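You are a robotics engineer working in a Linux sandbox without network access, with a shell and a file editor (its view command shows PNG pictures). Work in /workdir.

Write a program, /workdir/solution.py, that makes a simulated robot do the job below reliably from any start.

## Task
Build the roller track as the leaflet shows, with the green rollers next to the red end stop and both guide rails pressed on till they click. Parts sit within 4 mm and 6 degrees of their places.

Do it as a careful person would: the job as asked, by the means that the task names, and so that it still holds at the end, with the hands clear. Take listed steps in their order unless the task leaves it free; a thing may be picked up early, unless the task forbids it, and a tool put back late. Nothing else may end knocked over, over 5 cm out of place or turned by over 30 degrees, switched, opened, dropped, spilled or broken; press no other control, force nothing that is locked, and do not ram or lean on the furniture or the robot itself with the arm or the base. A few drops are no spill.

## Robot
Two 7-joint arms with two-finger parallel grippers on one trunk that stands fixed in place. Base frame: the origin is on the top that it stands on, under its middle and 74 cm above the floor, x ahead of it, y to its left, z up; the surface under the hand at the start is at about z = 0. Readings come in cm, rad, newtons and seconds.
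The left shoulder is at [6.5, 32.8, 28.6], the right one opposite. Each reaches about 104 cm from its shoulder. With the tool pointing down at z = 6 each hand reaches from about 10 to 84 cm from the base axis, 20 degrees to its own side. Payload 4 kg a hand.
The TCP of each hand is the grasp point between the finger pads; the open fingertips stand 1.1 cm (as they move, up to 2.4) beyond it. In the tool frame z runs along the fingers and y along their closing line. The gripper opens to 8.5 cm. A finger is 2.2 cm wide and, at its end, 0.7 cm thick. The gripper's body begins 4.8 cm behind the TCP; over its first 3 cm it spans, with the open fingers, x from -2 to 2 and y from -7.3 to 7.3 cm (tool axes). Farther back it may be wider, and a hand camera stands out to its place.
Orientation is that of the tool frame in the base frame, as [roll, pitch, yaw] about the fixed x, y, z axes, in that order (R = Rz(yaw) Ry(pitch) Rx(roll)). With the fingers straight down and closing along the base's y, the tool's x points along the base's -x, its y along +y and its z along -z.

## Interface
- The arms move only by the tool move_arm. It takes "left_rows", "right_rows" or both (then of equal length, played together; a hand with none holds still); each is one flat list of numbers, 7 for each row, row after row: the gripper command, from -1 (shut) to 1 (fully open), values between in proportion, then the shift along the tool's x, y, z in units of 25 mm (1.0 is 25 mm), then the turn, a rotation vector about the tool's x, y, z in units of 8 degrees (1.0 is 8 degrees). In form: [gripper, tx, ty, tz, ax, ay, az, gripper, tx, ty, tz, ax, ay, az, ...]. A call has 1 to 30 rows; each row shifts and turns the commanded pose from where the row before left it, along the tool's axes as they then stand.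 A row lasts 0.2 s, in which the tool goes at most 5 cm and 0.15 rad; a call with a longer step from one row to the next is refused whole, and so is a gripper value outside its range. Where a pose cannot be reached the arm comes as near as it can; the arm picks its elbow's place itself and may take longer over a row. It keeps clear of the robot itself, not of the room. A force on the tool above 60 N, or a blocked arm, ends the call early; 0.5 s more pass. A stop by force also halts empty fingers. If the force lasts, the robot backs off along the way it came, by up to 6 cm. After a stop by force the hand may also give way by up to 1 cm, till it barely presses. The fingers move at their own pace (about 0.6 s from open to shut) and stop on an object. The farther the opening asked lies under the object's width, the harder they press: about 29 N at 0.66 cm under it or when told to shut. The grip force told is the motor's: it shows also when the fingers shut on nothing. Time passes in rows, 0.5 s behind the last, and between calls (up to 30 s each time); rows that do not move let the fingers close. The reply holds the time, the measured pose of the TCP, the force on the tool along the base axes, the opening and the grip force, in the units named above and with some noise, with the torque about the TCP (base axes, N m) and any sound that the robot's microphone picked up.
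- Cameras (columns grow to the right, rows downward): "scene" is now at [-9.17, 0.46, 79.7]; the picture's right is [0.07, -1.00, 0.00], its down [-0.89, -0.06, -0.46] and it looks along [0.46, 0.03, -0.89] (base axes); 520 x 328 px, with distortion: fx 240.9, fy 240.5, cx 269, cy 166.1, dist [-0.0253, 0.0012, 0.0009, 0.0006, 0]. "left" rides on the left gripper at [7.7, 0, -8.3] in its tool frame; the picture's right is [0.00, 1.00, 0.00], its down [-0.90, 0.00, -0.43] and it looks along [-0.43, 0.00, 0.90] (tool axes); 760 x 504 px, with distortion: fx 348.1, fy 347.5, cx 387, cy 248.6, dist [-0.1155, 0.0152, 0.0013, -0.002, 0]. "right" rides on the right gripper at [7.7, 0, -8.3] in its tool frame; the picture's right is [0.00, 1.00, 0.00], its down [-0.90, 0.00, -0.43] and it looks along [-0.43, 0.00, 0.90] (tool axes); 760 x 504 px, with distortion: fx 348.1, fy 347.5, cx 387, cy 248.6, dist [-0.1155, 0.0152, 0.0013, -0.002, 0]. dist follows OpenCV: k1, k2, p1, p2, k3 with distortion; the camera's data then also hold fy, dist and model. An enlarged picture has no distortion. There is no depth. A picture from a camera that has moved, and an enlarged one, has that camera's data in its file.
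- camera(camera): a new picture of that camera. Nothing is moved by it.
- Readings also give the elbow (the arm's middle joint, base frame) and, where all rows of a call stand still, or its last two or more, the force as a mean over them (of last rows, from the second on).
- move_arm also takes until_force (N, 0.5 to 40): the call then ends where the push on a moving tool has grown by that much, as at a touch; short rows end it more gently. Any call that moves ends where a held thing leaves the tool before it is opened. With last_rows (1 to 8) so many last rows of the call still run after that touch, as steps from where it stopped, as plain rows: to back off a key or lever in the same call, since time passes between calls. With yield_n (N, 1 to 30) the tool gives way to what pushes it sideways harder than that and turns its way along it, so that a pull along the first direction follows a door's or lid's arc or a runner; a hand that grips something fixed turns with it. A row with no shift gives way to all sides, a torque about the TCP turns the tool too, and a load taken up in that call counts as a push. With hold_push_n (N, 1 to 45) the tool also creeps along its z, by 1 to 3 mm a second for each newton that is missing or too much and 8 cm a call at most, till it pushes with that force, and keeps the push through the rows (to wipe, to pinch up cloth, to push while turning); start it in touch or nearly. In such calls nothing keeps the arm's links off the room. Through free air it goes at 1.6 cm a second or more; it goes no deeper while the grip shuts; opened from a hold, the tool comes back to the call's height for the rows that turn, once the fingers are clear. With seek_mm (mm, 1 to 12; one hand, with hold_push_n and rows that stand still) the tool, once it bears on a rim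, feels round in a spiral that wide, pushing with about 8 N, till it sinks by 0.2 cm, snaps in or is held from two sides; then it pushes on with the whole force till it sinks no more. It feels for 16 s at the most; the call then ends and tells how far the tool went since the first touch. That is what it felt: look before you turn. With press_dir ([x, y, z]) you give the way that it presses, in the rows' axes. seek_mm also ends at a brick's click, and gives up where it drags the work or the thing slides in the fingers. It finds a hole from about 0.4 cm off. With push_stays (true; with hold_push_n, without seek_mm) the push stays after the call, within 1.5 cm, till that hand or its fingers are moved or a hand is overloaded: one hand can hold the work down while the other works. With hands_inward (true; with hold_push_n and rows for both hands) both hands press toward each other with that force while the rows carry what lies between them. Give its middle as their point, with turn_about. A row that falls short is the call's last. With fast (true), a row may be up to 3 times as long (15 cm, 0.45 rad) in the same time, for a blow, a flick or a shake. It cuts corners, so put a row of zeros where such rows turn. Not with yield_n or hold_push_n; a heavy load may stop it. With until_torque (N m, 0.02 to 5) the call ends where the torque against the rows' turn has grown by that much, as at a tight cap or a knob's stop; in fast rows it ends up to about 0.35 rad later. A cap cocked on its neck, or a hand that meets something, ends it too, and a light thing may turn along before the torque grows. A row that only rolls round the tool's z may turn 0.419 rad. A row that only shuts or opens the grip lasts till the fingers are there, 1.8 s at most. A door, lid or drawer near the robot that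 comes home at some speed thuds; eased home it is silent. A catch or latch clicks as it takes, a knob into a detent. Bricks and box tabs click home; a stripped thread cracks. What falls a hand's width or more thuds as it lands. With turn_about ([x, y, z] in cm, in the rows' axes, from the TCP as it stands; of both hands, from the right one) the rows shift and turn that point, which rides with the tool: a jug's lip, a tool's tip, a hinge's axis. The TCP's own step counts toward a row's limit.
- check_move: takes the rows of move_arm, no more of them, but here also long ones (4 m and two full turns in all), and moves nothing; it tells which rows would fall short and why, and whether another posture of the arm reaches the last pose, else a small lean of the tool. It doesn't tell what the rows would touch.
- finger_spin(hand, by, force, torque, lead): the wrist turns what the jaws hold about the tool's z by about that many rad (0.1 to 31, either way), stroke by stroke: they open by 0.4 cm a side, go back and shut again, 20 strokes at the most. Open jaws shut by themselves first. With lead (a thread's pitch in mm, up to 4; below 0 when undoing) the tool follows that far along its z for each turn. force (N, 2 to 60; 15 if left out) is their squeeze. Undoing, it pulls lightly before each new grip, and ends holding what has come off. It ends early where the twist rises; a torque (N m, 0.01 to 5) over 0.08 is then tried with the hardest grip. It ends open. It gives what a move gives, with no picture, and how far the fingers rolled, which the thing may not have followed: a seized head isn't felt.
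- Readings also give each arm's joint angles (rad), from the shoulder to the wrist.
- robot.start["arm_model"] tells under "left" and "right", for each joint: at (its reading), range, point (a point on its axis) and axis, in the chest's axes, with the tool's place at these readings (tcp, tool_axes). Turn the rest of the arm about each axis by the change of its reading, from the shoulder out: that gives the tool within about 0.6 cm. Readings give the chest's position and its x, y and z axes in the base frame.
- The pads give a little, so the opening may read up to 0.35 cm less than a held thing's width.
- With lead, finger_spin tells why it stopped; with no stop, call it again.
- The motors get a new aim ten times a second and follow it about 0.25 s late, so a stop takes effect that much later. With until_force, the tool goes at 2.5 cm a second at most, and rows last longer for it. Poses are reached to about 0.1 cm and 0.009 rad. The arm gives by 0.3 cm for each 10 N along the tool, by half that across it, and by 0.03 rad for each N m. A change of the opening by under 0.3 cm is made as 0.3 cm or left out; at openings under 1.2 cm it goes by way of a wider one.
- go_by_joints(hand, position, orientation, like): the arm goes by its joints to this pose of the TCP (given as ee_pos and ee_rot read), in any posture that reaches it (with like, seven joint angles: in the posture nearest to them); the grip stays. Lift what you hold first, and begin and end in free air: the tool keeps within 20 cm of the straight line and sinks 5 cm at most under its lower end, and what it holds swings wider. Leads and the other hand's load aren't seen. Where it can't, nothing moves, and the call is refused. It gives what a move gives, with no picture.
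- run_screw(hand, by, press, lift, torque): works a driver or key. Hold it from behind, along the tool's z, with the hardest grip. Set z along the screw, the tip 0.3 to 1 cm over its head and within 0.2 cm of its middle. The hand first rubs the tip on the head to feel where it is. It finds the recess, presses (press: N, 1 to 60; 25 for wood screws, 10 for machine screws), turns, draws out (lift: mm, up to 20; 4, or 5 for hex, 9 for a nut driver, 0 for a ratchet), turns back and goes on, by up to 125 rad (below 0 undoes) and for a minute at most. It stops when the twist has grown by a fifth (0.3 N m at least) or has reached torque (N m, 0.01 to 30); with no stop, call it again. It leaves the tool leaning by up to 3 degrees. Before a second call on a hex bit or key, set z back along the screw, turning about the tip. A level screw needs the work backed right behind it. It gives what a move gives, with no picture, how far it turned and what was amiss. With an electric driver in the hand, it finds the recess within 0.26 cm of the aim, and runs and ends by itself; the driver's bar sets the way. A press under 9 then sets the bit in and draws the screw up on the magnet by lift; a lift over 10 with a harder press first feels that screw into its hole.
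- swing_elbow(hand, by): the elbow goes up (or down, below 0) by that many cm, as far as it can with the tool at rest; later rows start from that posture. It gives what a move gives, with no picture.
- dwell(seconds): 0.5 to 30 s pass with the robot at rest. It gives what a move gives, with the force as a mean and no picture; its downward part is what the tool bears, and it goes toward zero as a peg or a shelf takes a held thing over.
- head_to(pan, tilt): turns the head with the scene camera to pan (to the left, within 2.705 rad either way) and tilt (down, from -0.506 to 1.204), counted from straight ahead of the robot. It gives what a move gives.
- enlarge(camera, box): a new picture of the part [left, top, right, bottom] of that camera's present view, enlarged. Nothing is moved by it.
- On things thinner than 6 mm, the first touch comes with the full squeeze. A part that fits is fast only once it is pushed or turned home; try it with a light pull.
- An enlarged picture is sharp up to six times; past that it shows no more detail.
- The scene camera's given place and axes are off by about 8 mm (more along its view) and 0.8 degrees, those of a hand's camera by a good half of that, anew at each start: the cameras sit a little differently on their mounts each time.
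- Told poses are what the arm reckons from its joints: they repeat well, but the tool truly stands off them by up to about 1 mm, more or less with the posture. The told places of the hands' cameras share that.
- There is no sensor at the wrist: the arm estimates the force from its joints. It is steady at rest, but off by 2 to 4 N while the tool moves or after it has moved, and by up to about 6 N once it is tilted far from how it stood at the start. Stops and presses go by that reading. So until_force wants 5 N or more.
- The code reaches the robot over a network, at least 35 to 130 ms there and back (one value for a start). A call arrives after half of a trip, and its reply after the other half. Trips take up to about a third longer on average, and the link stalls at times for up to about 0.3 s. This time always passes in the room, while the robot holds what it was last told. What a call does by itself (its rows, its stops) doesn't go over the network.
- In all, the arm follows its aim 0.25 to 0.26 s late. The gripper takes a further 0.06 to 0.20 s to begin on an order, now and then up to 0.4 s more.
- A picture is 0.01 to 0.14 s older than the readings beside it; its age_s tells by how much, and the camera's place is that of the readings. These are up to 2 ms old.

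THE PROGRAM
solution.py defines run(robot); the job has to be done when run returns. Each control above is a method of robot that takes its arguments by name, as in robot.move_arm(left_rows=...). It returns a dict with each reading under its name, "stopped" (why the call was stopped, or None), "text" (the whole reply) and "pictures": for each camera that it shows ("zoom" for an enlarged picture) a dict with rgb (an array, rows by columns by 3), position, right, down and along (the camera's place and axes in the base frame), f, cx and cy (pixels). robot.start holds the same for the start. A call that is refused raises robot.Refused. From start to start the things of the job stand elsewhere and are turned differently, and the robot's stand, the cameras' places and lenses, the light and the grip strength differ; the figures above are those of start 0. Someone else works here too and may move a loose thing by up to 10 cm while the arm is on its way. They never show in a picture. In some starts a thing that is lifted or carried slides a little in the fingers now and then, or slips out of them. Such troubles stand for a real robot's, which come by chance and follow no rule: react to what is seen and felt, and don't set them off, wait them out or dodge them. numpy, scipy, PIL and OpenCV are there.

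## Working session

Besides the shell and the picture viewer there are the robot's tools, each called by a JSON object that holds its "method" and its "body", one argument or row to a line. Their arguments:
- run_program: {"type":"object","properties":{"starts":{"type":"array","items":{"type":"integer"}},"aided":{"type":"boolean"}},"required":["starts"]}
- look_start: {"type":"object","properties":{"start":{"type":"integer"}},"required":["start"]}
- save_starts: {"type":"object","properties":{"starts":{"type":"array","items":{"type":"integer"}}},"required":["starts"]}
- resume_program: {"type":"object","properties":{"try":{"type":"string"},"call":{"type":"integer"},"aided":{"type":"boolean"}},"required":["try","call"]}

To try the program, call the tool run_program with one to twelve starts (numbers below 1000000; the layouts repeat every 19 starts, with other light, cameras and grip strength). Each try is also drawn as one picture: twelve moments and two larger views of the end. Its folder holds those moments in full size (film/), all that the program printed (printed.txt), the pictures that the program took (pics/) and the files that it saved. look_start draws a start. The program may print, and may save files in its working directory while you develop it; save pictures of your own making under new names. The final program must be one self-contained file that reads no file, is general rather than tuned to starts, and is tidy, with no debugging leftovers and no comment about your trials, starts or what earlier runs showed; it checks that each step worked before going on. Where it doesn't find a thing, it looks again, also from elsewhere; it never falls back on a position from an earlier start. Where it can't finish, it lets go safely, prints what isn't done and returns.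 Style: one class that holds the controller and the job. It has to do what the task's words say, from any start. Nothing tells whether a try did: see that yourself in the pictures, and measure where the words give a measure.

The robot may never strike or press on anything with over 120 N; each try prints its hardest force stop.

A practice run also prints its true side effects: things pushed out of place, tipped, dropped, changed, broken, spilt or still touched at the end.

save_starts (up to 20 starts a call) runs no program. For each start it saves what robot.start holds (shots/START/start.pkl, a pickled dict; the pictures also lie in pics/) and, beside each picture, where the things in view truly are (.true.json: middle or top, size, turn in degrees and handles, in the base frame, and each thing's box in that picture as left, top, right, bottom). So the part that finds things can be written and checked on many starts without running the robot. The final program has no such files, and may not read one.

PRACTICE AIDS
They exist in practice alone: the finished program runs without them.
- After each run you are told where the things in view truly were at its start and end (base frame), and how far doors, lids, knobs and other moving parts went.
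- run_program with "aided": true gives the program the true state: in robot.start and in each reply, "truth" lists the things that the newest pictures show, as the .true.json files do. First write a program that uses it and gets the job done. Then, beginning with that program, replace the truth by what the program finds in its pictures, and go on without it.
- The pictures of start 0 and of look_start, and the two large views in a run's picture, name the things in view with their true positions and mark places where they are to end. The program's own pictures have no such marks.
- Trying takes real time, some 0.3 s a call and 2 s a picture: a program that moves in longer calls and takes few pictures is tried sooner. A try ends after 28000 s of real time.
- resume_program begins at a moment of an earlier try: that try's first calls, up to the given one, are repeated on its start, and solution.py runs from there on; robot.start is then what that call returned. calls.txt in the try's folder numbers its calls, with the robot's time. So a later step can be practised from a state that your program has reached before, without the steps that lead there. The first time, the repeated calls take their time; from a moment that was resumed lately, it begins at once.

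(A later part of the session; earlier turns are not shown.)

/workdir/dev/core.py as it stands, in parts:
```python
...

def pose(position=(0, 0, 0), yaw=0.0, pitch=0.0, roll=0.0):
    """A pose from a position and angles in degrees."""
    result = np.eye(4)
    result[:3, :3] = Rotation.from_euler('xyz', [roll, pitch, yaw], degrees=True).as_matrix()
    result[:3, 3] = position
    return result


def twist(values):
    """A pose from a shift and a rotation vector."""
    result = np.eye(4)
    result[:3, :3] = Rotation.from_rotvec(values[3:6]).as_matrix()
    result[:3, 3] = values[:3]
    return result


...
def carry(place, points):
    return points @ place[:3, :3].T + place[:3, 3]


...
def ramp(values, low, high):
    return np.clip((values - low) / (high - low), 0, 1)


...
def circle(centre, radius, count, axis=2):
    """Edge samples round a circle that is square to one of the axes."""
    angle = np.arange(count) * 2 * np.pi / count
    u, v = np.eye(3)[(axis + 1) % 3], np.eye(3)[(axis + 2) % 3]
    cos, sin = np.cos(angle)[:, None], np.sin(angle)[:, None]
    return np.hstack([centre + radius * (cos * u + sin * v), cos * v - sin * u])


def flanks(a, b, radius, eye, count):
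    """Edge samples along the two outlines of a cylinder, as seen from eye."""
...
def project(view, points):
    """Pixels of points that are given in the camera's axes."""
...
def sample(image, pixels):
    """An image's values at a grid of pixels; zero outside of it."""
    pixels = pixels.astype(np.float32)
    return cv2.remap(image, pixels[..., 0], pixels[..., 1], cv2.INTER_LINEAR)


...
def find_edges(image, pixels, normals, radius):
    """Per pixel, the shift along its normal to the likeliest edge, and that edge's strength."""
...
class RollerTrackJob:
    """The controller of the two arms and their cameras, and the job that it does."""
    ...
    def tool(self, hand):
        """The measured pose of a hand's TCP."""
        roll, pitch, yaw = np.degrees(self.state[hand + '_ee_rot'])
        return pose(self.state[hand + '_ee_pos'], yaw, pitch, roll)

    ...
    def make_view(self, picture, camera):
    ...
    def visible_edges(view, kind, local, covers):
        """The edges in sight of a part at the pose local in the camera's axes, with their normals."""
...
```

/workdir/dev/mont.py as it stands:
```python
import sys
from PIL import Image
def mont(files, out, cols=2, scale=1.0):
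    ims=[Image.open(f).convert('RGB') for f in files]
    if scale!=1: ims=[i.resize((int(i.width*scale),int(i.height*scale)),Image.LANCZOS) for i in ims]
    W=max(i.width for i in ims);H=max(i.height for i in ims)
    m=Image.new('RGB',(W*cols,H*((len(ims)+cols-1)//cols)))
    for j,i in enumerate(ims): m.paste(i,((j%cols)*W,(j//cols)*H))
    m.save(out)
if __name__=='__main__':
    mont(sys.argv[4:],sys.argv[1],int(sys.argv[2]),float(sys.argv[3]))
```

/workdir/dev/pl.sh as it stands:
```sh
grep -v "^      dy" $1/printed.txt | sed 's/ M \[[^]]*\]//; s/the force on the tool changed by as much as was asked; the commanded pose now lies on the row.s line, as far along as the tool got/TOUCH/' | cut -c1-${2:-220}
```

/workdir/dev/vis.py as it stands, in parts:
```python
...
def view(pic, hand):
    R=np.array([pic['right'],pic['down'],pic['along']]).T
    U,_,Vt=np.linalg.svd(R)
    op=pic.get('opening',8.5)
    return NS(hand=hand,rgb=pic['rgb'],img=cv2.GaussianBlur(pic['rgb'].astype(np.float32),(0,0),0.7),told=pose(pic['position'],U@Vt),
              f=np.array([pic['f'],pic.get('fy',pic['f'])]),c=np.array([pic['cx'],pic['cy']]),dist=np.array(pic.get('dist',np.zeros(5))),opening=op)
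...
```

```bash
cd /workdir/dev; cat > off.py <<'E'
from core import *
import pickle,json,time
class Rb: pass
def job(start):
    r=Rb(); r.start=pickle.load(open(f'/workdir/shots/{start}/start.pkl','rb')); return RollerTrackJob(r)
def load(J,path,hand):
    pic=pickle.load(open(path,'rb'))
    if 'st' in pic: J.state=pic['st']
    return J.make_view(pic,hand)
def draw(J,view,items,out,scale=2,crop=None,mask=True):
    im=cv2.resize(np.clip(view.image,0,255).astype(np.uint8),None,fx=scale,fy=scale,interpolation=cv2.INTER_CUBIC)
    if mask:
        cs,_=cv2.findContours((view.clear>0).astype(np.uint8),cv2.RETR_LIST,cv2.CHAIN_APPROX_SIMPLE)
        cv2.drawContours(im,[(c*scale).astype(np.int32) for c in cs],-1,(0,255,255),1)
    for it in items:
        kind,place=it[:2]; covers=it[2] if len(it)>2 else ()
        local=inv(view.pose)@place
        pts,n=J.visible_edges(view,kind,local,covers)
        px=(project(view,carry(local,pts))+0.5)*scale-0.5
        for p in px: cv2.circle(im,(int(round(p[0]*8)),int(round(p[1]*8))),10,(255,0,255),-1,cv2.LINE_AA,3)
    if crop: im=im[crop[1]*scale:crop[3]*scale,crop[0]*scale:crop[2]*scale]
    cv2.imwrite(out,im[...,::-1])
def show(p):
    return np.round(p[:3,3],3),np.round(Rotation.from_matrix(p[:3,:3]).as_euler('xyz',degrees=True),2)
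E
cat > t3.py <<'E'
from off import *
J=job(0)
J.mount['left']=J.told_mount['left']@twist(np.r_[-0.01,0.12,-0.31,np.radians([-0.33,-0.15,0.14])])
J.mount['right']=J.told_mount['right']@twist(np.r_[0.05,-0.27,-0.74,np.radians([-0.27,-0.22,0.1])])
for n in 'abcdef':
    v=load(J,f'../runs/007_start0/ro0{n}.pkl','left')
    print(n,show(v.tool),J.state['left_opening'],v.image.shape, v.focal)
    draw(J,v,[('steel',pose((32.5,35,2.6),90)),('frame',pose((32.5,15,1.2)))],f'/tmp/o{n}.png',1)
E
OMP_NUM_THREADS=1 python t3.py; python mont.py /tmp/m.png 2 1 /tmp/o{a,b,c,d,e,f}.png
```

```text
a (array([32.466, 34.974, 15.573]), array([ 1.7965e+02,  1.7000e-01, -8.9970e+01])) 8.52 (504, 760, 3) [348.1 347.5]
b (array([32.458, 34.959,  8.507]), array([179.58,   0.2 , -89.99])) 4.63 (504, 760, 3) [348.1 347.5]
c (array([32.493, 34.946,  4.034]), array([179.71,   0.18, -89.96])) 2.71 (504, 760, 3) [348.1 347.5]
d (array([21.558, 14.782, 12.482]), array([ 1.7983e+02,  2.0000e-02, -8.9940e+01])) 2.71 (504, 760, 3) [348.1 347.5]
e (array([21.606, 14.832,  8.312]), array([ 1.7984e+02,  2.0000e-02, -8.9910e+01])) 2.71 (504, 760, 3) [348.1 347.5]
f (array([21.681, 14.833, 14.474]), array([ 1.7983e+02, -5.0000e-02, -9.0040e+01])) 3.43 (504, 760, 3) [348.1 347.5]
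```

View /tmp/m.png

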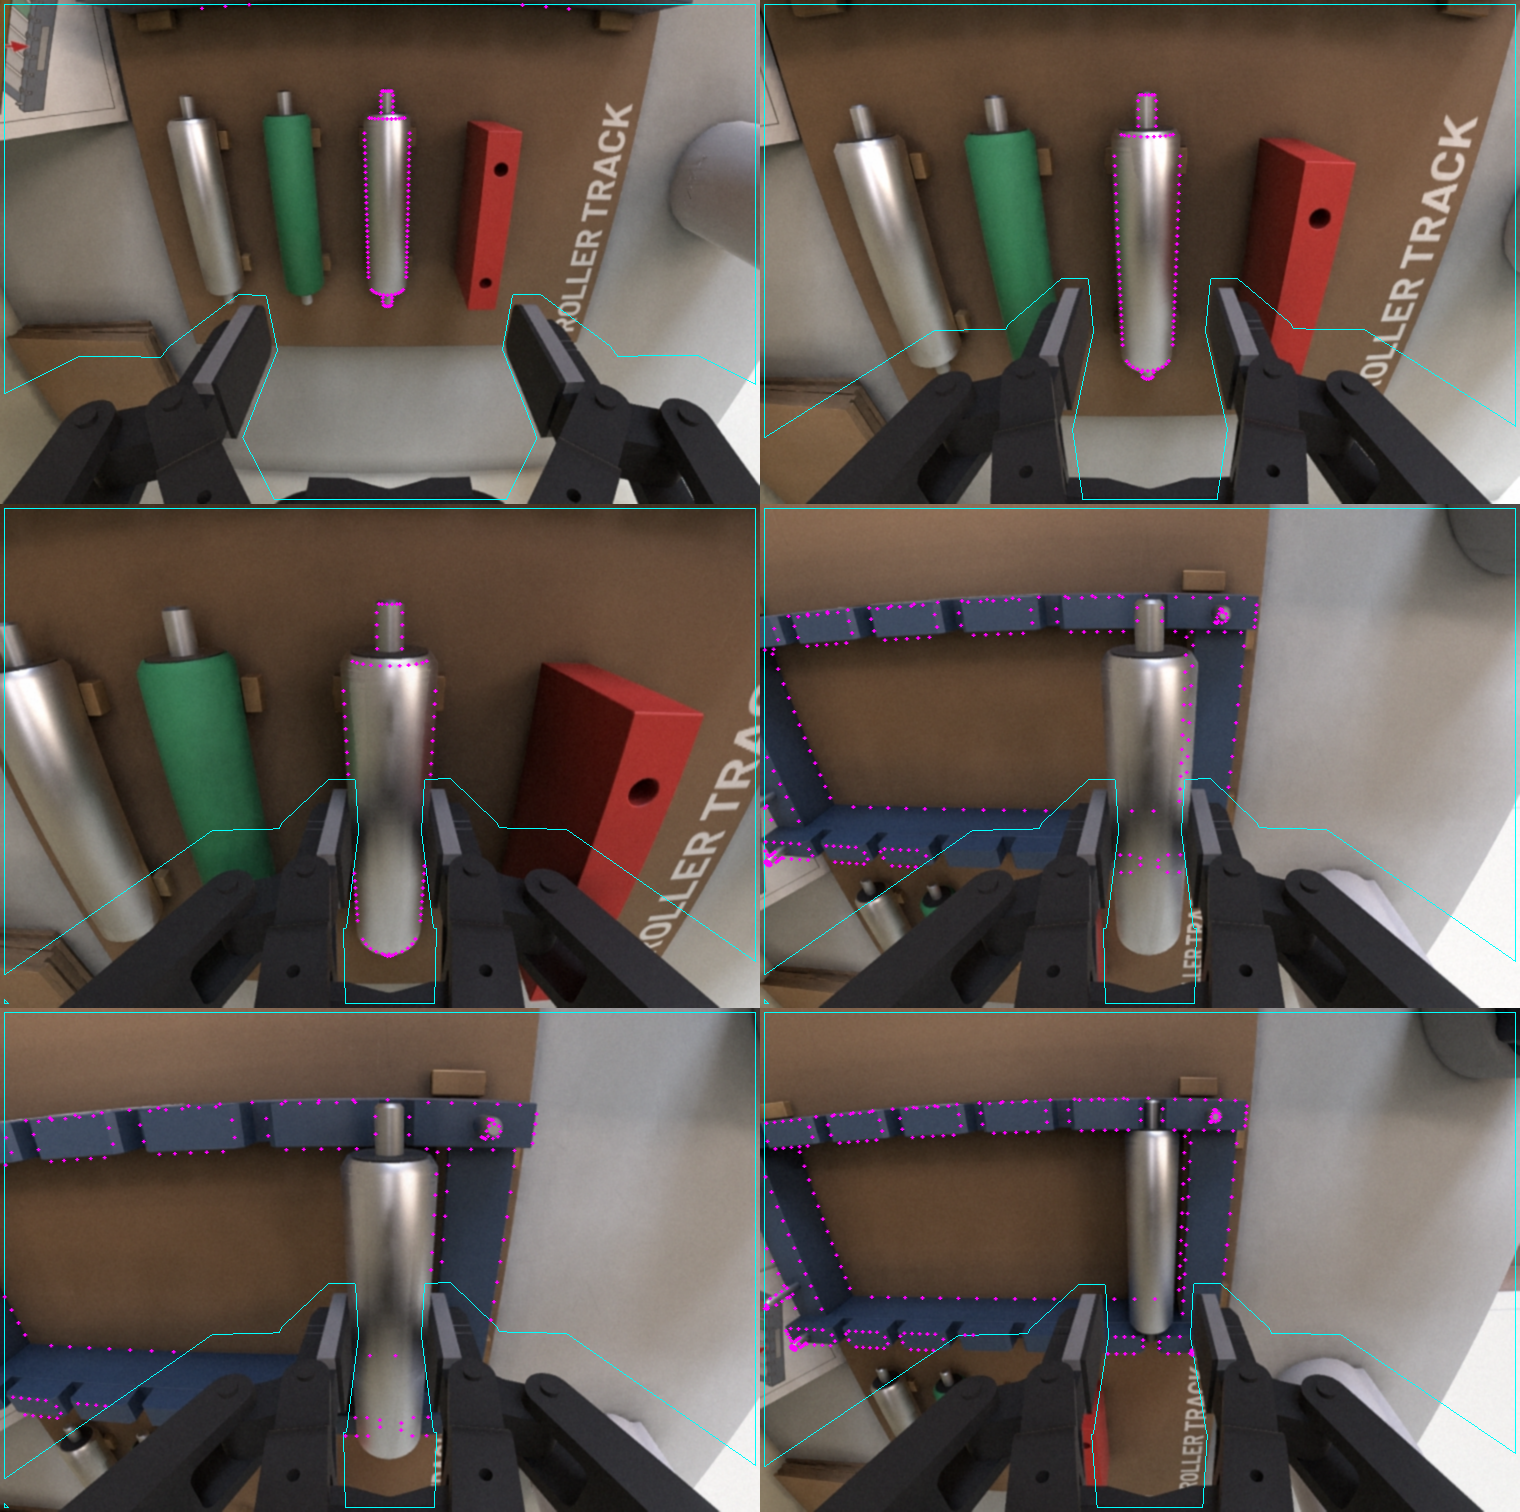

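```bash
cd /workdir/dev; cat > t3.py <<'E'
from off import *
import core
J=job(0)
J.mount['left']=J.told_mount['left']@twist(np.r_[-0.01,0.12,-0.31,np.radians([-0.33,-0.15,0.14])])
J.mount['right']=J.told_mount['right']@twist(np.r_[0.05,-0.27,-0.74,np.radians([-0.27,-0.22,0.1])])
v=load(J,f'../runs/007_start0/ro0c.pkl','left')
draw(J,v,[('steel',pose((32.5,35,2.6),90)),('green',pose((38.5,35,2.6),90))],f'/tmp/oa.png',4,(120,70,460,210))
draw(J,v,[('steel',pose((32.5,35,2.6),90)),('green',pose((38.5,35,2.6),90))],f'/tmp/ob.png',4,(120,340,460,480))
v=load(J,f'../runs/007_start0/ro0b.pkl','left')
draw(J,v,[('steel',pose((32.5,35,2.6),90)),('green',pose((38.5,35,2.6),90))],f'/tmp/oc.png',4,(120,70,460,210))
draw(J,v,[('steel',pose((32.5,35,2.6),90)),('green',pose((38.5,35,2.6),90)),('steel',pose((44.5,35,2.6),90))],f'/tmp/od.png',4,(120,280,460,420))
E
OMP_NUM_THREADS=1 python t3.py; python mont.py /tmp/m.png 1 0.8 /tmp/o{a,b,c,d}.png
```

```text
(no output)
```

View /tmp/m.png

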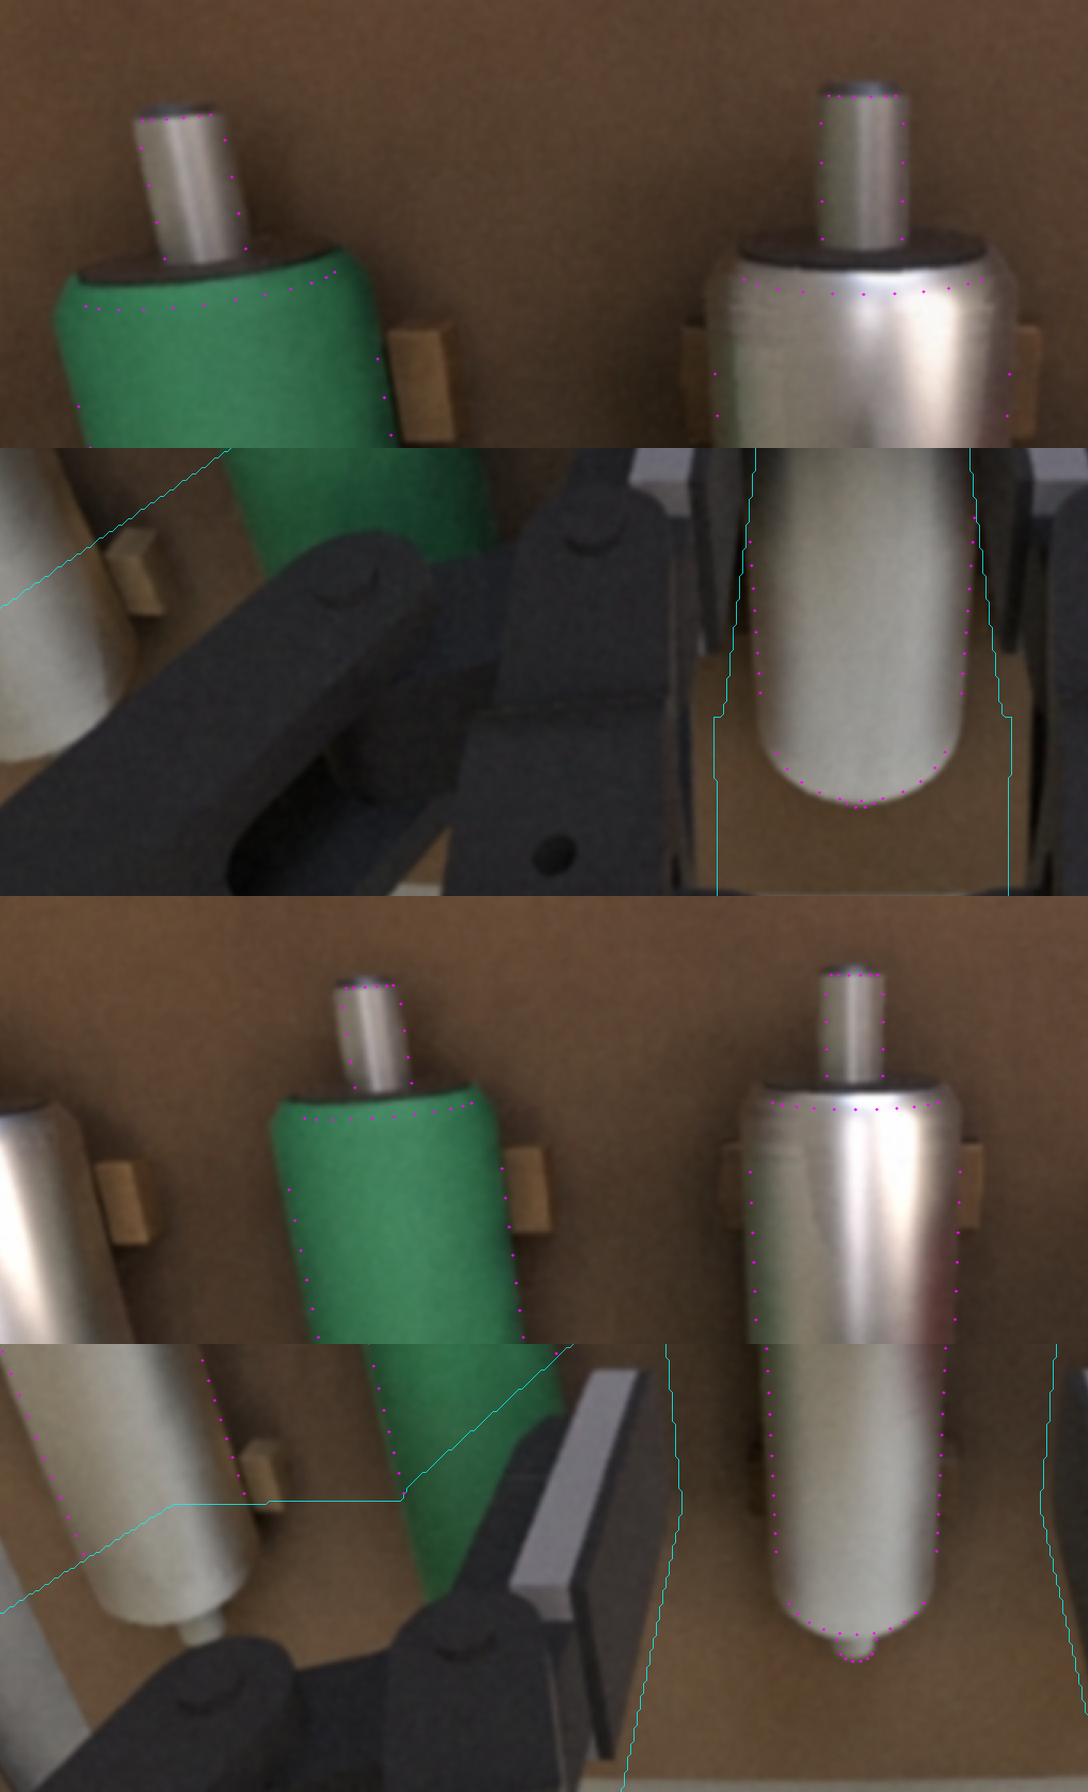

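```bash
cd /workdir/dev; cat > t4.py <<'E'
from off import *
from scipy.optimize import least_squares
J=job(0)
J.mount['left']=J.told_mount['left']@twist(np.r_[-0.01,0.12,-0.31,np.radians([-0.33,-0.15,0.14])])
J.mount['right']=J.told_mount['right']@twist(np.r_[0.05,-0.27,-0.74,np.radians([-0.27,-0.22,0.1])])
import glob
data=[]
for i in range(6):
    for n in 'abc':
        pic=pickle.load(open(f'../runs/007_start0/ro{i}{n}.pkl','rb'))
        hand='left' if pic['position'][1]>0 else 'right'
        v=load(J,f'../runs/007_start0/ro{i}{n}.pkl',hand)
        x=[32.5,38.5,44.5][np.argmin(np.abs(np.array([32.5,38.5,44.5])-v.tool[0,3]))]
        data.append((v,pose((x,35 if hand=='left' else -29.5,2.6),90 if hand=='left' else -90),i,hand,x))
def edges(p,eye):
    R,ra,xc,rc,xs,xe=p
    E=[flanks((-5.3,0,0),(5.3,0,0),R,eye,26)]
    for s in (-1,1):
        faces=s*eye[0]>xc
        for x,size,c in (((xc,rc,28) if faces else (xs,R,28)),(xe,ra-0.05,14)):
            rim=circle((s*x,0,0),size,c,axis=0)
            up=rim[:,1:3]@eye[1:]>0.3*size*norm(eye[1:])
            if x==xe and s>0 : E.append(rim[up])
            elif x!=xe: E.append(rim[up])
        if s<0: continue
        E.append(flanks((s*6.4,0,0),(s*7.2,0,0),ra,eye,6))
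    return np.vstack(E)
P=np.r_[1.4,0.39,6.1,1.15,5.8,7.42,np.zeros(6*3)]
def loc(P,v,pl,i): 
    d=P[6+3*i:9+3*i]; return inv(v.pose)@pl@twist(np.r_[d[0],d[1],0,0,0,d[2]])
for it,rad in enumerate((4,3,2,2)):
    M=[]
    for v,pl,i,h,x in data:
        if True:
            L=loc(P,v,pl,i); 
            if inv(L)[0,3]<0: pl=pl@ABOUT_FACE; L=loc(P,v,pl,i)
            eye=inv(L)[:3,3]; e=edges(P[:6],eye); px=project(v,carry(L,e[:,:3])); al=project(v,carry(L,e[:,:3]+0.02*e[:,3:]))-px
            n=(al/norm(al,axis=1,keepdims=True))[:,::-1]*[1,-1]
            sh,st=find_edges(v.image,px,n,rad); w=ramp(st,2,8)*(sample(v.clear,px[None])[0]>0.99)
            if x!=38.5: w[:52]=0.2*w[:52]
            M.append((v,pl,i,eye,px+sh[:,None]*n,n*w[:,None],P[:6].copy()))
    def res(P):
        out=[]
        for v,pl,i,eye,t,n,p0 in M:
            e=edges(P[:6],eye)
            out.append(((project(v,carry(loc(P,v,pl,i),e[:,:3]))-t)*n).sum(1))
        return np.concatenate(out)
    r=least_squares(res,P,loss='cauchy',f_scale=0.7); P=r.x
    print(np.round(P[:6],3),np.sqrt(np.mean(r.fun**2)))
print(np.round(P[6:].reshape(-1,3),3))
E
OMP_NUM_THREADS=1 python t4.py
```

```text
[ 1.399  0.383  1.656  1.137 10.121  2.964] 0.9931834102981705Traceback (most recent call last):
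  File "/workdir/dev/t4.py", line 48, in <module>
    r=least_squares(res,P,loss='cauchy',f_scale=0.7); P=r.x
    return func(*args, **kwargs)
    result = trf(vector_fun.fun, vector_fun.jac, x0, f0, J0, lb, ub, ftol, xtol,
                 gtol, max_nfev, x_scale, loss_function, tr_solver,
                 tr_options.copy(), verbose, callback=callback_wrapped)
    return trf_no_bounds(
        fun, jac, x0, f0, J0, ftol, xtol, gtol, max_nfev, x_scale,
        loss_function, tr_solver, tr_options, verbose, callback=callback)
    f_new = fun(x_new)
    self._update_fun()
    ~~~~~~~~~~~~~~~~^^
    self.f = self.fun_wrapped(xp_copy(self.x))
             ~~~~~~~~~~~~~~~~^^^^^^^^^^^^^^^^^
    return np.atleast_1d(self.fun(x))
                         ~~~~~~~~^^^
    return self.f(x, *self.args, **self.kwargs)
           ~~~~~~^^^^^^^^^^^^^^^^^^^^^^^^^^^^^^
  File "/workdir/dev/t4.py", line 46, in res
    out.append(((project(v,carry(loc(P,v,pl,i),e[:,:3]))-t)*n).sum(1))
                 ~~~~~~~~~~~~~~~~~~~~~~~~~~~~~~~~~~~~~~~^~
ValueError: operands could not be broadcast together with shapes (94,2) (92,2) 
```

```bash
cd /workdir/dev; python - <<'E'
s=open('t4.py').read()
a=s.index('def edges(p,eye):'); 
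s=s[:a]+'''
data=[(v,(pl if (inv(pl)@v.pose)[0,3]>0 else pl@ABOUT_FACE),i,h,x) for v,pl,i,h,x in data]
def edges(p,eye):
    R,ra,xc,rc,xs,xe=p
    E=[flanks((-5.3,0,0),(5.3,0,0),R,eye,26)]
    up=circle((0,0,0),1,28,axis=0)[:,1:3]@eye[1:]>0.3*norm(eye[1:])
    E+=[circle((xc,0,0),rc,28,axis=0)[up],circle((-xs,0,0),R-0.02,28,axis=0)[up],circle((xe,0,0),ra-0.02,28,axis=0)[up][::2]]
    E.append(flanks((6.4,0,0),(7.2,0,0),ra,eye,6))
    return np.vstack(E)
P=np.r_[1.4,0.39,6.1,1.15,5.8,7.42,np.zeros(6*3)]
def loc(P,v,pl,i): 
    d=P[6+3*i:9+3*i]; return inv(v.pose)@pl@twist(np.r_[d[0],d[1],0,0,0,d[2]])
for it,rad in enumerate((4,3,2,2)):
    M=[]
    for v,pl,i,h,x in data:
            L=loc(P,v,pl,i); 
            eye=inv(L)[:3,3]; e=edges(P[:6],eye); px=project(v,carry(L,e[:,:3])); al=project(v,carry(L,e[:,:3]+0.02*e[:,3:]))-px
            n=(al/norm(al,axis=1,keepdims=True))[:,::-1]*[1,-1]
            sh,st=find_edges(v.image,px,n,rad); w=ramp(st,2,8)*(sample(v.clear,px[None])[0]>0.99)
            if x!=38.5: w[:52]=0.2*w[:52]
            M.append((v,pl,i,eye,px+sh[:,None]*n,n*w[:,None],P[:6].copy()))
    def res(P):
        out=[P[6::3]*30]
        for v,pl,i,eye,t,n,p0 in M:
            e=edges(P[:6],eye)
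            out.append(((project(v,carry(loc(P,v,pl,i),e[:,:3]))-t)*n).sum(1))
        return np.concatenate(out)
    r=least_squares(res,P,loss='cauchy',f_scale=0.7); P=r.x
    print(np.round(P[:6],3),np.sqrt(np.mean(r.fun**2)))
print(np.round(P[6:].reshape(-1,3),3))
'''
open('t4.py','w').write(s)
E
OMP_NUM_THREADS=1 python t4.py
```

```text
[1.391 0.373 6.077 1.136 5.733 7.387] 0.9823343313478486
[1.39  0.376 6.085 1.132 5.692 7.397] 0.8985462668203289
[1.389 0.379 6.088 1.129 5.687 7.392] 0.6910930532424112
[1.39  0.38  6.093 1.142 5.685 7.391] 0.671906916124989
[[-0.011  0.027 -0.001]
 [ 0.022  0.033 -0.002]
 [-0.14   0.062 -0.001]
 [-0.142  0.032 -0.005]
 [-0.145  0.024 -0.004]
 [ 0.01   0.031  0.001]]
```

```bash
cd /workdir; sh dev/pl.sh runs/006_start0 170 | head -70; echo; sh dev/pl.sh runs/007_start0 190 | tail -64
```

```text
right 1.8 at [29.9, 10.05, 19.99] err [-0.1   0.05 -0.01] [-0.0016 -0.002  -0.0016] F [0.8, -2.9, 0.0] o 8.52 0.1 []
yaw [-0.1  -0.04  0.01] [-1.  2. -0.] [1.056, 0.525, -0.005, 1.508, 0.003, 1.108, 2.079]
yaw [-0.1  -0.04  0.01] [-1.  2. -0.] [1.056, 0.525, -0.005, 1.508, 0.003, 1.108, 2.079]
yaw [-0.1  -0.04  0.01] [-1.  2. -0.] [1.056, 0.525, -0.005, 1.508, 0.003, 1.108, 2.079]
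yaw [-0.1  -0.04  0.01] [-1.  2. -0.] [1.056, 0.525, -0.005, 1.508, 0.003, 1.108, 2.079]
yaw [-0.09 -0.04  0.02] [-1.  2.  9.] [1.058, 0.525, -0.003, 1.508, 0.002, 1.108, 2.07]
yaw [-0.1  -0.04  0.02] [-1.  2.  9.] [1.058, 0.525, -0.003, 1.508, 0.002, 1.108, 2.07]
yaw [-0.1  -0.04  0.02] [-1.  2.  9.] [1.058, 0.525, -0.003, 1.508, 0.002, 1.108, 2.07]
yaw [-0.1  -0.04  0.02] [-1.  2.  9.] [1.058, 0.525, -0.003, 1.508, 0.002, 1.108, 2.07]
yaw [-0.09 -0.04  0.02] [-1.  2. 18.] [1.059, 0.525, -0.002, 1.508, 0.0, 1.108, 2.061]
yaw [-0.1  -0.04  0.02] [-1.  2. 18.] [1.059, 0.525, -0.002, 1.508, 0.0, 1.107, 2.063]
yaw [-0.1  -0.04  0.02] [-1.  2. 18.] [1.059, 0.525, -0.002, 1.508, 0.0, 1.107, 2.063]
yaw [-0.1  -0.04  0.02] [-1.  2. 18.] [1.059, 0.525, -0.002, 1.508, 0.0, 1.107, 2.063]
yaw [-0.11 -0.05  0.02] [-1.  2.  9.] [1.058, 0.525, -0.003, 1.508, 0.002, 1.107, 2.07]
yaw [-0.1  -0.04  0.02] [-1.  2.  9.] [1.058, 0.525, -0.003, 1.508, 0.002, 1.107, 2.07]
yaw [-0.1  -0.04  0.02] [-1.  2.  9.] [1.058, 0.525, -0.003, 1.508, 0.002, 1.107, 2.07]
yaw [-0.1  -0.04  0.02] [-1.  2.  9.] [1.058, 0.525, -0.003, 1.508, 0.002, 1.107, 2.07]
y [-0.1  -0.04  0.02] [-1.  2.  9.] [1.058, 0.525, -0.003, 1.508, 0.002, 1.107, 2.07]
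y [-0.08  0.06 -0.01] [-1.  2.  9.] [1.058, 0.527, -0.003, 1.504, 0.002, 1.108, 2.068]
y [-0.08  0.06 -0.02] [-1.  2.  9.] [1.058, 0.527, -0.003, 1.504, 0.002, 1.108, 2.068]
y [-0.08  0.06 -0.02] [-1.  2.  9.] [1.058, 0.527, -0.003, 1.504, 0.002, 1.108, 2.068]
y [-0.06  0.17  0.01] [-1.  2.  9.] [1.059, 0.529, -0.003, 1.501, 0.002, 1.11, 2.066]
y [-0.07  0.16  0.01] [-1.  2.  9.] [1.059, 0.529, -0.003, 1.503, 0.002, 1.11, 2.068]
y [-0.07  0.17  0.01] [-1.  2.  9.] [1.059, 0.529, -0.003, 1.501, 0.002, 1.11, 2.068]
y [-0.07  0.27  0.01] [-1.  2.  9.] [1.059, 0.531, -0.005, 1.499, 0.003, 1.112, 2.066]
y [-0.08  0.26  0.01] [-1.  2.  9.] [1.059, 0.531, -0.005, 1.499, 0.003, 1.112, 2.066]
y [-0.08  0.26  0.01] [-1.  2.  9.] [1.059, 0.531, -0.003, 1.499, 0.003, 1.112, 2.066]
y [-0.08  0.26  0.01] [-1.  2.  9.] [1.059, 0.531, -0.005, 1.499, 0.002, 1.112, 2.066]
y [-0.08  0.26  0.01] [-1.  2.  9.] [1.059, 0.531, -0.003, 1.499, 0.003, 1.112, 2.066]
y [-0.08  0.26  0.01] [-1.  2.  9.] [1.059, 0.531, -0.003, 1.499, 0.003, 1.112, 2.066]
y [-0.09  0.16  0.01] [-1.  2.  9.] [1.058, 0.529, -0.005, 1.503, 0.003, 1.11, 2.068]
y [-0.08  0.16  0.01] [-1.  2.  9.] [1.059, 0.529, -0.005, 1.503, 0.003, 1.11, 2.066]
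y [-0.08  0.16  0.02] [-1.  2.  9.] [1.059, 0.529, -0.005, 1.503, 0.003, 1.11, 2.066]
still [-0.08  0.16  0.02] [-1.  2.  9.] [1.059, 0.529, -0.005, 1.503, 0.003, 1.11, 2.066]
still [-0.08  0.16  0.01] [-1.  2.  9.] [1.059, 0.529, -0.005, 1.503, 0.003, 1.11, 2.066]
still [-0.08  0.16  0.02] [-1.  2.  9.] [1.059, 0.529, -0.005, 1.503, 0.003, 1.11, 2.066]
still [-0.08  0.16  0.02] [-1.  2.  9.] [1.059, 0.529, -0.005, 1.503, 0.003, 1.11, 2.066]
dwell [-0.08  0.16  0.02] [-1.  2.  9.] [1.059, 0.529, -0.005, 1.503, 0.003, 1.11, 2.066]
dwell [-0.08  0.16  0.02] [-1.  2.  9.] [1.059, 0.529, -0.005, 1.503, 0.003, 1.11, 2.066]
dwell [-0.08  0.16  0.02] [-1.  2.  9.] [1.059, 0.529, -0.005, 1.503, 0.003, 1.11, 2.066]
z [-0.02  0.1   0.99] [-1.  2.  9.] [1.058, 0.538, -0.007, 1.522, 0.005, 1.082, 2.065]
z [-0.04  0.1  -0.05] [-3.2  2.   9. ] [1.056, 0.527, -0.01, 1.504, 0.005, 1.108, 2.065]
z [-0.07  0.14  1.01] [-1.  2.  9.] [1.054, 0.541, -0.012, 1.518, 0.007, 1.082, 2.063]
z [-0.02  0.08 -0.01] [-3.2  2.   9. ] [1.052, 0.527, -0.016, 1.506, 0.009, 1.108, 2.061]
z [-0.04  0.11  1.05] [-1.  2.  9.] [1.051, 0.541, -0.017, 1.52, 0.01, 1.082, 2.061]
z [-0.02  0.09  0.02] [-1.  2.  9.] [1.049, 0.527, -0.021, 1.504, 0.012, 1.108, 2.059]

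right 101.0 at [34.5, 14.98, 6.46] err   F [2.2, -1.8, 1.7] o 3.43 0.1 []
right 103.3 at [34.46, 15.13, 14.51] err [-0.16  0.15 -0.02] [-0.      0.0086  0.0002] F [1.5, -1.6, -0.2] o 3.43 0.0 []
ROLLER 4
right 107.5 at [38.43, -29.36, 15.43] err [-0.07  0.14 -0.12] [0.002  0.0086 0.0002] F [0.1, -0.7, 0.1] o 3.43 0.0 []
right 108.9 at [38.46, -29.32, 15.42] err   F [0.3, -0.6, 0.4] o 4.56 0.0 []
right 110.0 at [38.38, -29.38, 8.4] err [-0.12  0.12 -0.15] [-0.002   0.0086  0.0022] F [1.4, -0.3, 1.2] o 4.56 0.1 []
right 112.8 at [38.35, -29.37, 3.93] err [-0.15  0.13 -0.12] [-0.002   0.0086  0.0022] F [-0.3, -1.8, 0.5] o 4.56 0.0 []
right 114.5 at [38.44, -29.34, 3.99] err   F [2.7, -0.7, 1.2] o 2.71 28.7 []
right 116.2 at [38.41, -29.41, 12.42] err [-0.09  0.09 -0.13] [-0.002   0.0076  0.0022] F [2.2, 0.7, -3.3] o 2.71 28.7 []
right 120.7 at [38.81, 15.08, 12.36] err [-0.17  0.1  -0.17] [0.002  0.0086 0.0032] F [0.5, -2.0, -1.0] o 2.71 29.1 []
right 123.0 at [38.77, 15.07, 8.2] err [-0.21  0.09 -0.13] [0.002  0.0086 0.0032] F [0.1, -2.1, 0.5] o 2.71 29.2 []
right 125.7 at [39.05, 15.0, 6.0] err [0.07 0.02 0.27] [-0.      0.0076  0.0002] F [2.4, 0.1, -0.6] o 2.71 28.4 ["stopped in row 7 (right hand): TOUCH"]
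right 127.4 at [39.09, 15.01, 5.92] err   F [3.4, -0.6, 1.0] o 3.43 0.0 []
right 129.0 at [39.01, 14.99, 14.48] err [ 0.03  0.01 -0.05] [ 0.002  -0.0036  0.0002] F [1.3, -1.3, -0.4] o 3.43 0.1 []
right 133.7 at [34.97, -24.99, 25.88] err [-0.03  0.01 -0.12] [ 0.005  -0.0036  0.0002] F [0.0, 0.0, 0.9] o 3.43 0.1 []
ROLLER 5
left 137.8 at [38.55, 34.92, 15.51] err [ 0.05 -0.08 -0.04] [-0.003   0.0016 -0.0022] F [0.6, -0.8, 0.1] o 3.43 0.0 []
left 139.2 at [38.55, 34.93, 15.55] err   F [0.5, -0.5, 0.3] o 4.56 0.1 []
left 140.3 at [38.53, 34.89, 8.57] err [ 0.03 -0.11  0.02] [-0.002   0.0004 -0.0022] F [1.0, 0.8, -0.1] o 4.56 0.1 []
left 143.2 at [38.56, 34.89, 4.06] err [ 0.06 -0.11  0.01] [-0.003   0.0004 -0.0022] F [-0.1, 0.3, 0.1] o 4.56 0.1 []
left 144.3 at [38.55, 34.88, 4.04] err   F [0.1, -0.4, 0.3] o 2.71 29.6 []
left 146.1 at [38.51, 34.91, 12.55] err [ 0.01 -0.09  0.  ] [-0.002  -0.0016 -0.0012] F [0.1, -0.5, -4.0] o 2.71 28.9 []
left 149.8 at [43.4, 14.87, 12.41] err [-0.02 -0.03 -0.06] [-0.     -0.0006 -0.0012] F [-0.2, 0.0, -1.8] o 2.71 29.2 []
left 151.5 at [43.45, 14.92, 8.33] err [0.03 0.02 0.06] [-0.002  -0.0016  0.0008] F [-0.1, 1.2, -1.1] o 2.71 28.7 []
left 154.0 at [43.44, 14.96, 6.37] err [0.02 0.06 0.7 ] [-0.002  -0.0056 -0.0022] F [0.0, -0.9, -2.3] o 2.71 28.6 ["stopped in row 7 (left hand): TOUCH"]
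left 155.0 at [43.47, 14.95, 6.51] err   F [-0.5, 0.6, 0.8] o 3.43 0.0 []
left 156.6 at [43.45, 14.87, 14.52] err [ 0.03 -0.03  0.05] [-0.003   0.0006 -0.0002] F [1.3, -0.1, -0.8] o 3.43 0.0 []
STOP
left 163.2 at [26.6, 34.86, 17.29] err [ 0.1  -0.14  0.09] [-0.002   0.0033  0.0024] F [1.5, 1.5, 0.9] o 3.43 0.0 []
left 164.7 at [26.6, 34.84, 17.37] err   F [1.4, 0.6, -0.2] o 3.96 0.0 []
left 166.4 at [26.61, 34.96, 10.29] err [ 0.11 -0.04  0.09] [-0.      0.0033  0.0045] F [-0.2, 1.6, 1.8] o 3.96 0.0 []
left 168.9 at [26.54, 34.88, 6.54] err [ 0.04 -0.12  0.14] [-0.002   0.0033  0.0034] F [-0.2, 1.1, -0.6] o 3.96 0.0 []
left 170.1 at [26.55, 34.88, 6.54] err   F [0.2, 0.9, -0.7] o 1.8 29.0 []
left 171.9 at [26.62, 34.89, 15.32] err [ 0.12 -0.11  0.12] [-0.002   0.0033  0.0034] F [0.6, 0.1, -0.8] o 1.8 28.5 []
left 175.4 at [46.9, 14.87, 15.09] err [ 0.08 -0.03 -0.03] [-0.      0.0052  0.0027] F [0.5, 2.2, -0.1] o 1.8 29.0 []
left 176.8 at [46.9, 14.9, 12.49] err [ 0.08  0.   -0.03] [-0.002   0.0033  0.0034] F [1.6, 0.7, 0.2] o 1.8 29.0 []
left 180.6 at [46.86, 14.86, 9.55] err [ 0.04 -0.04  0.73] [-0.002   0.0033  0.0034] F [-0.3, 0.3, 1.5] o 1.8 28.8 ["stopped in row 13 (left hand): TOUCH"]
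left 181.6 at [46.85, 14.96, 9.54] err   F [0.1, -0.1, 0.4] o 3.0 0.1 []
left 183.1 at [46.85, 14.99, 17.13] err [0.03 0.09 0.01] [-0.      0.0005 -0.0024] F [1.0, 1.4, -0.5] o 3.0 0.0 []
left 187.9 at [36.11, 36.09, 25.99] err [ 0.11  0.09 -0.01] [-0.004   0.0016 -0.0032] F [-0.1, -0.1, -0.2] o 3.0 0.1 []
RAIL 0
right 191.1 at [28.31, -14.37, 15.18] err [ 0.01  0.13 -0.22] [-0.0016 -0.001   0.0016] F [0.6, -1.8, 1.3] o 3.43 0.1 []
right 192.3 at [28.32, -14.37, 15.18] err   F [0.4, -2.0, 0.8] o 3.43 0.0 []
right 193.3 at [28.36, -14.38, 7.2] err [ 0.06  0.12 -0.2 ] [-0.0036  0.     -0.0016] F [1.7, -2.5, 0.6] o 3.43 0.0 []
right 196.2 at [28.32, -14.45, 4.17] err [ 0.02  0.05 -0.23] [-0.0006  0.     -0.0016] F [0.0, -1.7, 1.1] o 3.43 0.0 []
right 197.3 at [28.32, -14.45, 4.17] err   F [0.1, -1.8, 1.3] o 0.0 23.4 []
right 199.1 at [28.27, -14.47, 14.22] err [-0.03  0.03 -0.18] [ 0.0016 -0.002  -0.0016] F [1.1, 0.2, -1.9] o 0.0 23.0 []
right 202.4 at [27.15, 21.95, 14.18] err [-0.09  0.07 -0.2 ] [-0.0056  0.     -0.0016] F [0.7, -0.4, 0.1] o 0.0 23.0 []
right 203.7 at [27.25, 21.9, 10.49] err [ 0.01  0.02 -0.19] [-0.0016  0.     -0.0016] F [2.7, -1.1, 0.7] o 0.0 23.1 []
right 206.3 at [27.26, 21.87, 8.15] err [ 0.02 -0.01 -0.23] [-0.0016  0.     -0.0016] F [0.9, -0.5, 0.8] o 0.0 23.4 []
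right 207.9 at [27.26, 21.96, 8.32] err   F [1.4, -0.4, 2.7] o 2.57 0.0 []
right 209.3 at [27.26, 21.93, 15.56] err [ 0.02  0.05 -0.22] [ 0.0006 -0.     -0.0036] F [0.5, -1.6, -1.9] o 2.59 0.1 []
RAIL 1
right 213.4 at [28.17, -18.85, 15.16] err [-0.13  0.05 -0.24] [ 0.0016 -0.     -0.0036] F [0.1, -1.4, -0.4] o 2.59 0.1 []
right 214.8 at [28.17, -18.8, 15.15] err   F [0.2, -1.2, -0.4] o 3.41 0.1 []
right 215.8 at [28.29, -18.85, 7.2] err [-0.01  0.05 -0.2 ] [-0.0036  0.     -0.0016] F [0.7, -0.9, 2.9] o 3.41 0.1 []
right 218.0 at [28.27, -18.79, 4.19] err [-0.03  0.11 -0.21] [-0.0016  0.     -0.0016] F [1.6, -1.0, -0.4] o 3.41 0.1 []
right 219.2 at [28.27, -18.79, 4.21] err   F [0.9, -0.5, 0.1] o 1.39 28.6 []
right 221.0 at [28.26, -18.86, 14.2] err [-0.04  0.04 -0.2 ] [ 0.0006 -0.     -0.0016] F [-0.2, -1.0, -2.1] o 1.39 28.5 []
right 224.1 at [27.18, 8.17, 14.16] err [-0.06  0.09 -0.22] [-0.0016  0.002  -0.0016] F [-0.5, -0.8, -1.1] o 1.39 28.2 []
right 225.4 at [27.26, 8.15, 10.47] err [ 0.02  0.07 -0.21] [-0.0016  0.002  -0.0016] F [0.4, -2.3, -0.5] o 1.39 28.4 []
right 228.1 at [27.27, 8.21, 8.72] err [0.03 0.13 0.34] [ 0.0006 -0.     -0.0016] F [1.8, -2.3, 1.8] o 1.39 29.0 ["stopped in row 8 (right hand): TOUCH"]
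right 229.5 at [27.27, 8.21, 8.72] err   F [1.6, -2.0, 1.2] o 2.64 0.0 []
right 230.8 at [27.21, 8.01, 15.82] err [-0.03 -0.07  0.04] [ 0.0016 -0.     -0.0016] F [0.9, 0.2, 0.1] o 2.64 0.0 []
```

```bash
cd /workdir; grep -h -o "\[[\"'].*[\"']\]" runs/00[2-8]_*/printed.txt | cut -c1-330 | sort | uniq -c | sort -rn | head -30; sh dev/pl.sh runs/008_start0 200 | tail -50
```

```text
      3 ['right hand out of reach, approached as far as the arm can: row 4 (row 4: the arm would meet the other arm; short by 1.8 cm and 0.087 rad)']
      3 ["stopped in row 7 (right hand): the force on the tool changed by as much as was asked; the commanded pose now lies on the row's line, as far along as the tool got"]
      3 ["stopped in row 7 (left hand): the force on the tool changed by as much as was asked; the commanded pose now lies on the row's line, as far along as the tool got"]
      2 ["stopped in row 6 (right hand): the force on the tool changed by as much as was asked; the commanded pose now lies on the row's line, as far along as the tool got"]
      2 ["stopped in row 12 (right hand): the force on the tool changed by as much as was asked; the commanded pose now lies on the row's line, as far along as the tool got"]
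      1 ['stopped', 'text', 'time', 'left_ee_pos', 'left_ee_rot', 'left_contact_force', 'left_moment', 'left_opening', 'left_grip_force', 'left_joint angles', 'left_elbow', 'right_ee_pos', 'right_ee_rot', 'right_contact_force', 'right_moment', 'right_opening', 'right_grip_force', 'right_joint angles', 'right_elbow', "right joints allow 
      1 ['heard: snap']
      1 ["stopped in row 8 (right hand): the force on the tool changed by as much as was asked; the commanded pose now lies on the row's line, as far along as the tool got"]
      1 ["stopped in row 5 (right hand): the force on the tool changed by as much as was asked; the commanded pose now lies on the row's line, as far along as the tool got"]
      1 ["stopped in row 13 (left hand): the force on the tool changed by as much as was asked; the commanded pose now lies on the row's line, as far along as the tool got"]
      1 ["stopped in row 11 (right hand): the force on the tool changed by as much as was asked; the commanded pose now lies on the row's line, as far along as the tool got"]
right 233.1 at [27.19, 8.02, 15.79] err   F [0.7, 0.5, 0.3] o 0.0 21.8 []
right 234.1 at [20.44, 8.06, 13.17] err [-0.01 -0.02 -0.03] [-0.0016 -0.002  -0.0036] F [1.0, -3.5, 0.0] o 0.0 21.9 []
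right 237.1 at [20.43, 8.11, 10.34] err [-0.02  0.03  0.74] [-0.0016 -0.002   0.0056] F [0.1, -1.5, 2.9] o 0.0 19.2 ["stopped in row 12 (right hand): TOUCH"]
right 239.1 at [20.43, 8.12, 10.32] err [-0.02  0.04  0.18] [-0.0006 -0.002  -0.0016] F [0.0, -2.4, 6.2] o 0.0 19.0 []
right 240.7 at [20.4, 8.15, 10.21] err [-0.05  0.07  0.27] [-0.0006 -0.003  -0.0036] F [-0.7, -1.6, 8.4] o 0.0 19.3 []
right 242.1 at [20.4, 8.14, 10.21] err [-0.05  0.06  0.47] [ 0.0016 -0.005  -0.0036] F [-1.2, -1.0, 11.1] o 0.0 19.3 []
right 243.7 at [20.4, 8.14, 10.2] err [-0.05  0.06  0.66] [ 0.0016 -0.005  -0.0036] F [-1.4, -2.2, 15.3] o 0.0 18.9 []
right 245.0 at [20.4, 8.14, 10.2] err [-0.05  0.06  0.86] [ 0.0016 -0.005  -0.0036] F [-1.8, -3.4, 19.6] o 0.0 19.1 []
right 246.4 at [20.4, 8.15, 10.2] err [-0.05  0.07  1.06] [ 0.0036 -0.005  -0.0036] F [-2.2, -4.6, 23.6] o 0.0 19.2 []
right 247.2 at [20.42, 8.11, 11.16] err [-0.03  0.03 -0.04] [-0.0006 -0.002  -0.0016] F [-0.4, -2.1, 0.2] o 0.0 22.0 []
right 249.0 at [20.4, 8.13, 10.33] err [-0.05  0.05  0.73] [-0.0016 -0.002  -0.0036] F [1.1, -1.9, 2.8] o 0.0 19.5 ["stopped in row 6 (right hand): TOUCH"]
right 249.8 at [20.57, 7.95, 14.19] err [ 0.12 -0.13 -0.01] [ 0.0076 -0.     -0.0036] F [1.1, -2.1, -0.2] o 0.0 21.7 []
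right 251.6 at [44.08, 8.06, 13.03] err [ 0.13 -0.02 -0.17] [0.0036 0.007  0.0004] F [1.1, -0.7, -0.5] o 0.0 21.8 []
right 254.5 at [44.03, 8.06, 10.32] err [ 0.08 -0.02  0.72] [0.0036 0.003  0.0006] F [-0.2, -1.1, 3.2] o 0.0 22.0 ["stopped in row 12 (right hand): TOUCH"]
right 256.4 at [44.03, 8.09, 10.31] err [0.08 0.01 0.19] [0.0056 0.     0.0004] F [1.2, -1.1, 5.5] o 0.0 21.9 []
right 258.0 at [44.03, 8.09, 10.29] err [0.08 0.01 0.37] [0.0056 0.     0.0004] F [0.6, -2.0, 8.7] o 0.0 18.3 []
right 259.4 at [44.04, 8.09, 10.23] err [0.09 0.01 0.51] [0.0056 0.002  0.0004] F [0.5, -3.0, 11.2] o 0.0 19.4 []
right 261.0 at [44.04, 8.09, 10.22] err [0.09 0.01 0.7 ] [ 0.0056  0.004  -0.0004] F [-0.5, -3.7, 14.0] o 0.0 18.6 []
right 262.4 at [44.05, 8.09, 10.22] err [0.1  0.01 0.9 ] [ 0.0056  0.004  -0.0004] F [-1.2, -4.7, 17.3] o 0.0 19.6 []
right 263.8 at [44.05, 8.09, 10.22] err [0.1  0.01 1.1 ] [ 0.0056  0.004  -0.0004] F [-2.2, -5.7, 20.7] o 0.0 19.0 []
right 264.6 at [43.96, 8.08, 11.18] err [ 0.01  0.   -0.02] [ 0.0036  0.002  -0.0004] F [-0.1, -0.9, -1.2] o 0.0 22.1 []
right 266.2 at [43.96, 8.05, 10.33] err [ 0.01 -0.03  0.73] [ 0.0036  0.002  -0.0004] F [1.4, -2.2, 3.1] o 0.0 21.9 ["stopped in row 5 (right hand): TOUCH"]
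right 267.0 at [43.96, 8.06, 14.26] err [ 0.01 -0.02  0.06] [-0.0036 -0.007  -0.0016] F [1.0, -1.3, 0.8] o 0.0 21.7 []
right 268.2 at [32.39, 8.09, 13.14] err [-0.06  0.01 -0.06] [-0.0036 -0.007   0.0006] F [1.7, -2.7, 1.3] o 0.0 21.8 []
right 271.1 at [32.42, 8.12, 10.35] err [-0.03  0.04  0.75] [-0.0056 -0.002  -0.0004] F [1.3, -3.0, 4.0] o 0.0 21.5 ["stopped in row 11 (right hand): TOUCH"]
right 273.0 at [32.43, 8.12, 10.35] err [-0.02  0.04  0.2 ] [ 0.0056 -0.002   0.0016] F [1.5, -3.3, 7.5] o 0.0 19.3 []
right 274.6 at [32.44, 8.12, 10.34] err [-0.01  0.04  0.39] [ 0.0056 -0.002   0.0016] F [1.0, -4.3, 10.9] o 0.0 19.0 []
right 276.0 at [32.44, 8.13, 10.33] err [-0.01  0.05  0.58] [ 0.0056 -0.002  -0.0004] F [0.4, -5.4, 14.8] o 0.0 19.0 []
right 277.6 at [32.44, 8.13, 10.33] err [-0.01  0.05  0.78] [ 0.0056 -0.002  -0.0004] F [-0.4, -6.3, 18.8] o 0.0 19.1 []
right 279.0 at [32.45, 8.13, 10.32] err [0.   0.05 0.97] [ 0.0086 -0.002   0.0004] F [-0.8, -5.9, 21.7] o 0.0 19.4 []
right 280.4 at [32.45, 8.13, 10.31] err [0.   0.05 1.16] [ 0.0086 -0.002   0.0004] F [-1.6, -6.6, 25.6] o 0.0 18.9 []
right 281.1 at [32.52, 8.07, 11.14] err [ 0.07 -0.01 -0.06] [ 0.0046 -0.002   0.0006] F [1.2, -1.6, -1.3] o 0.0 22.6 ['heard: snap']
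right 282.9 at [32.45, 8.07, 10.22] err [ 0.   -0.01  0.62] [ 0.0036 -0.002   0.0006] F [1.9, -1.6, 1.1] o 0.0 21.8 ["stopped in row 6 (right hand): TOUCH"]
right 283.9 at [32.49, 8.1, 14.22] err [0.04 0.02 0.02] [0.0036 0.     0.0006] F [3.3, -1.2, 1.3] o 0.0 22.2 []
```

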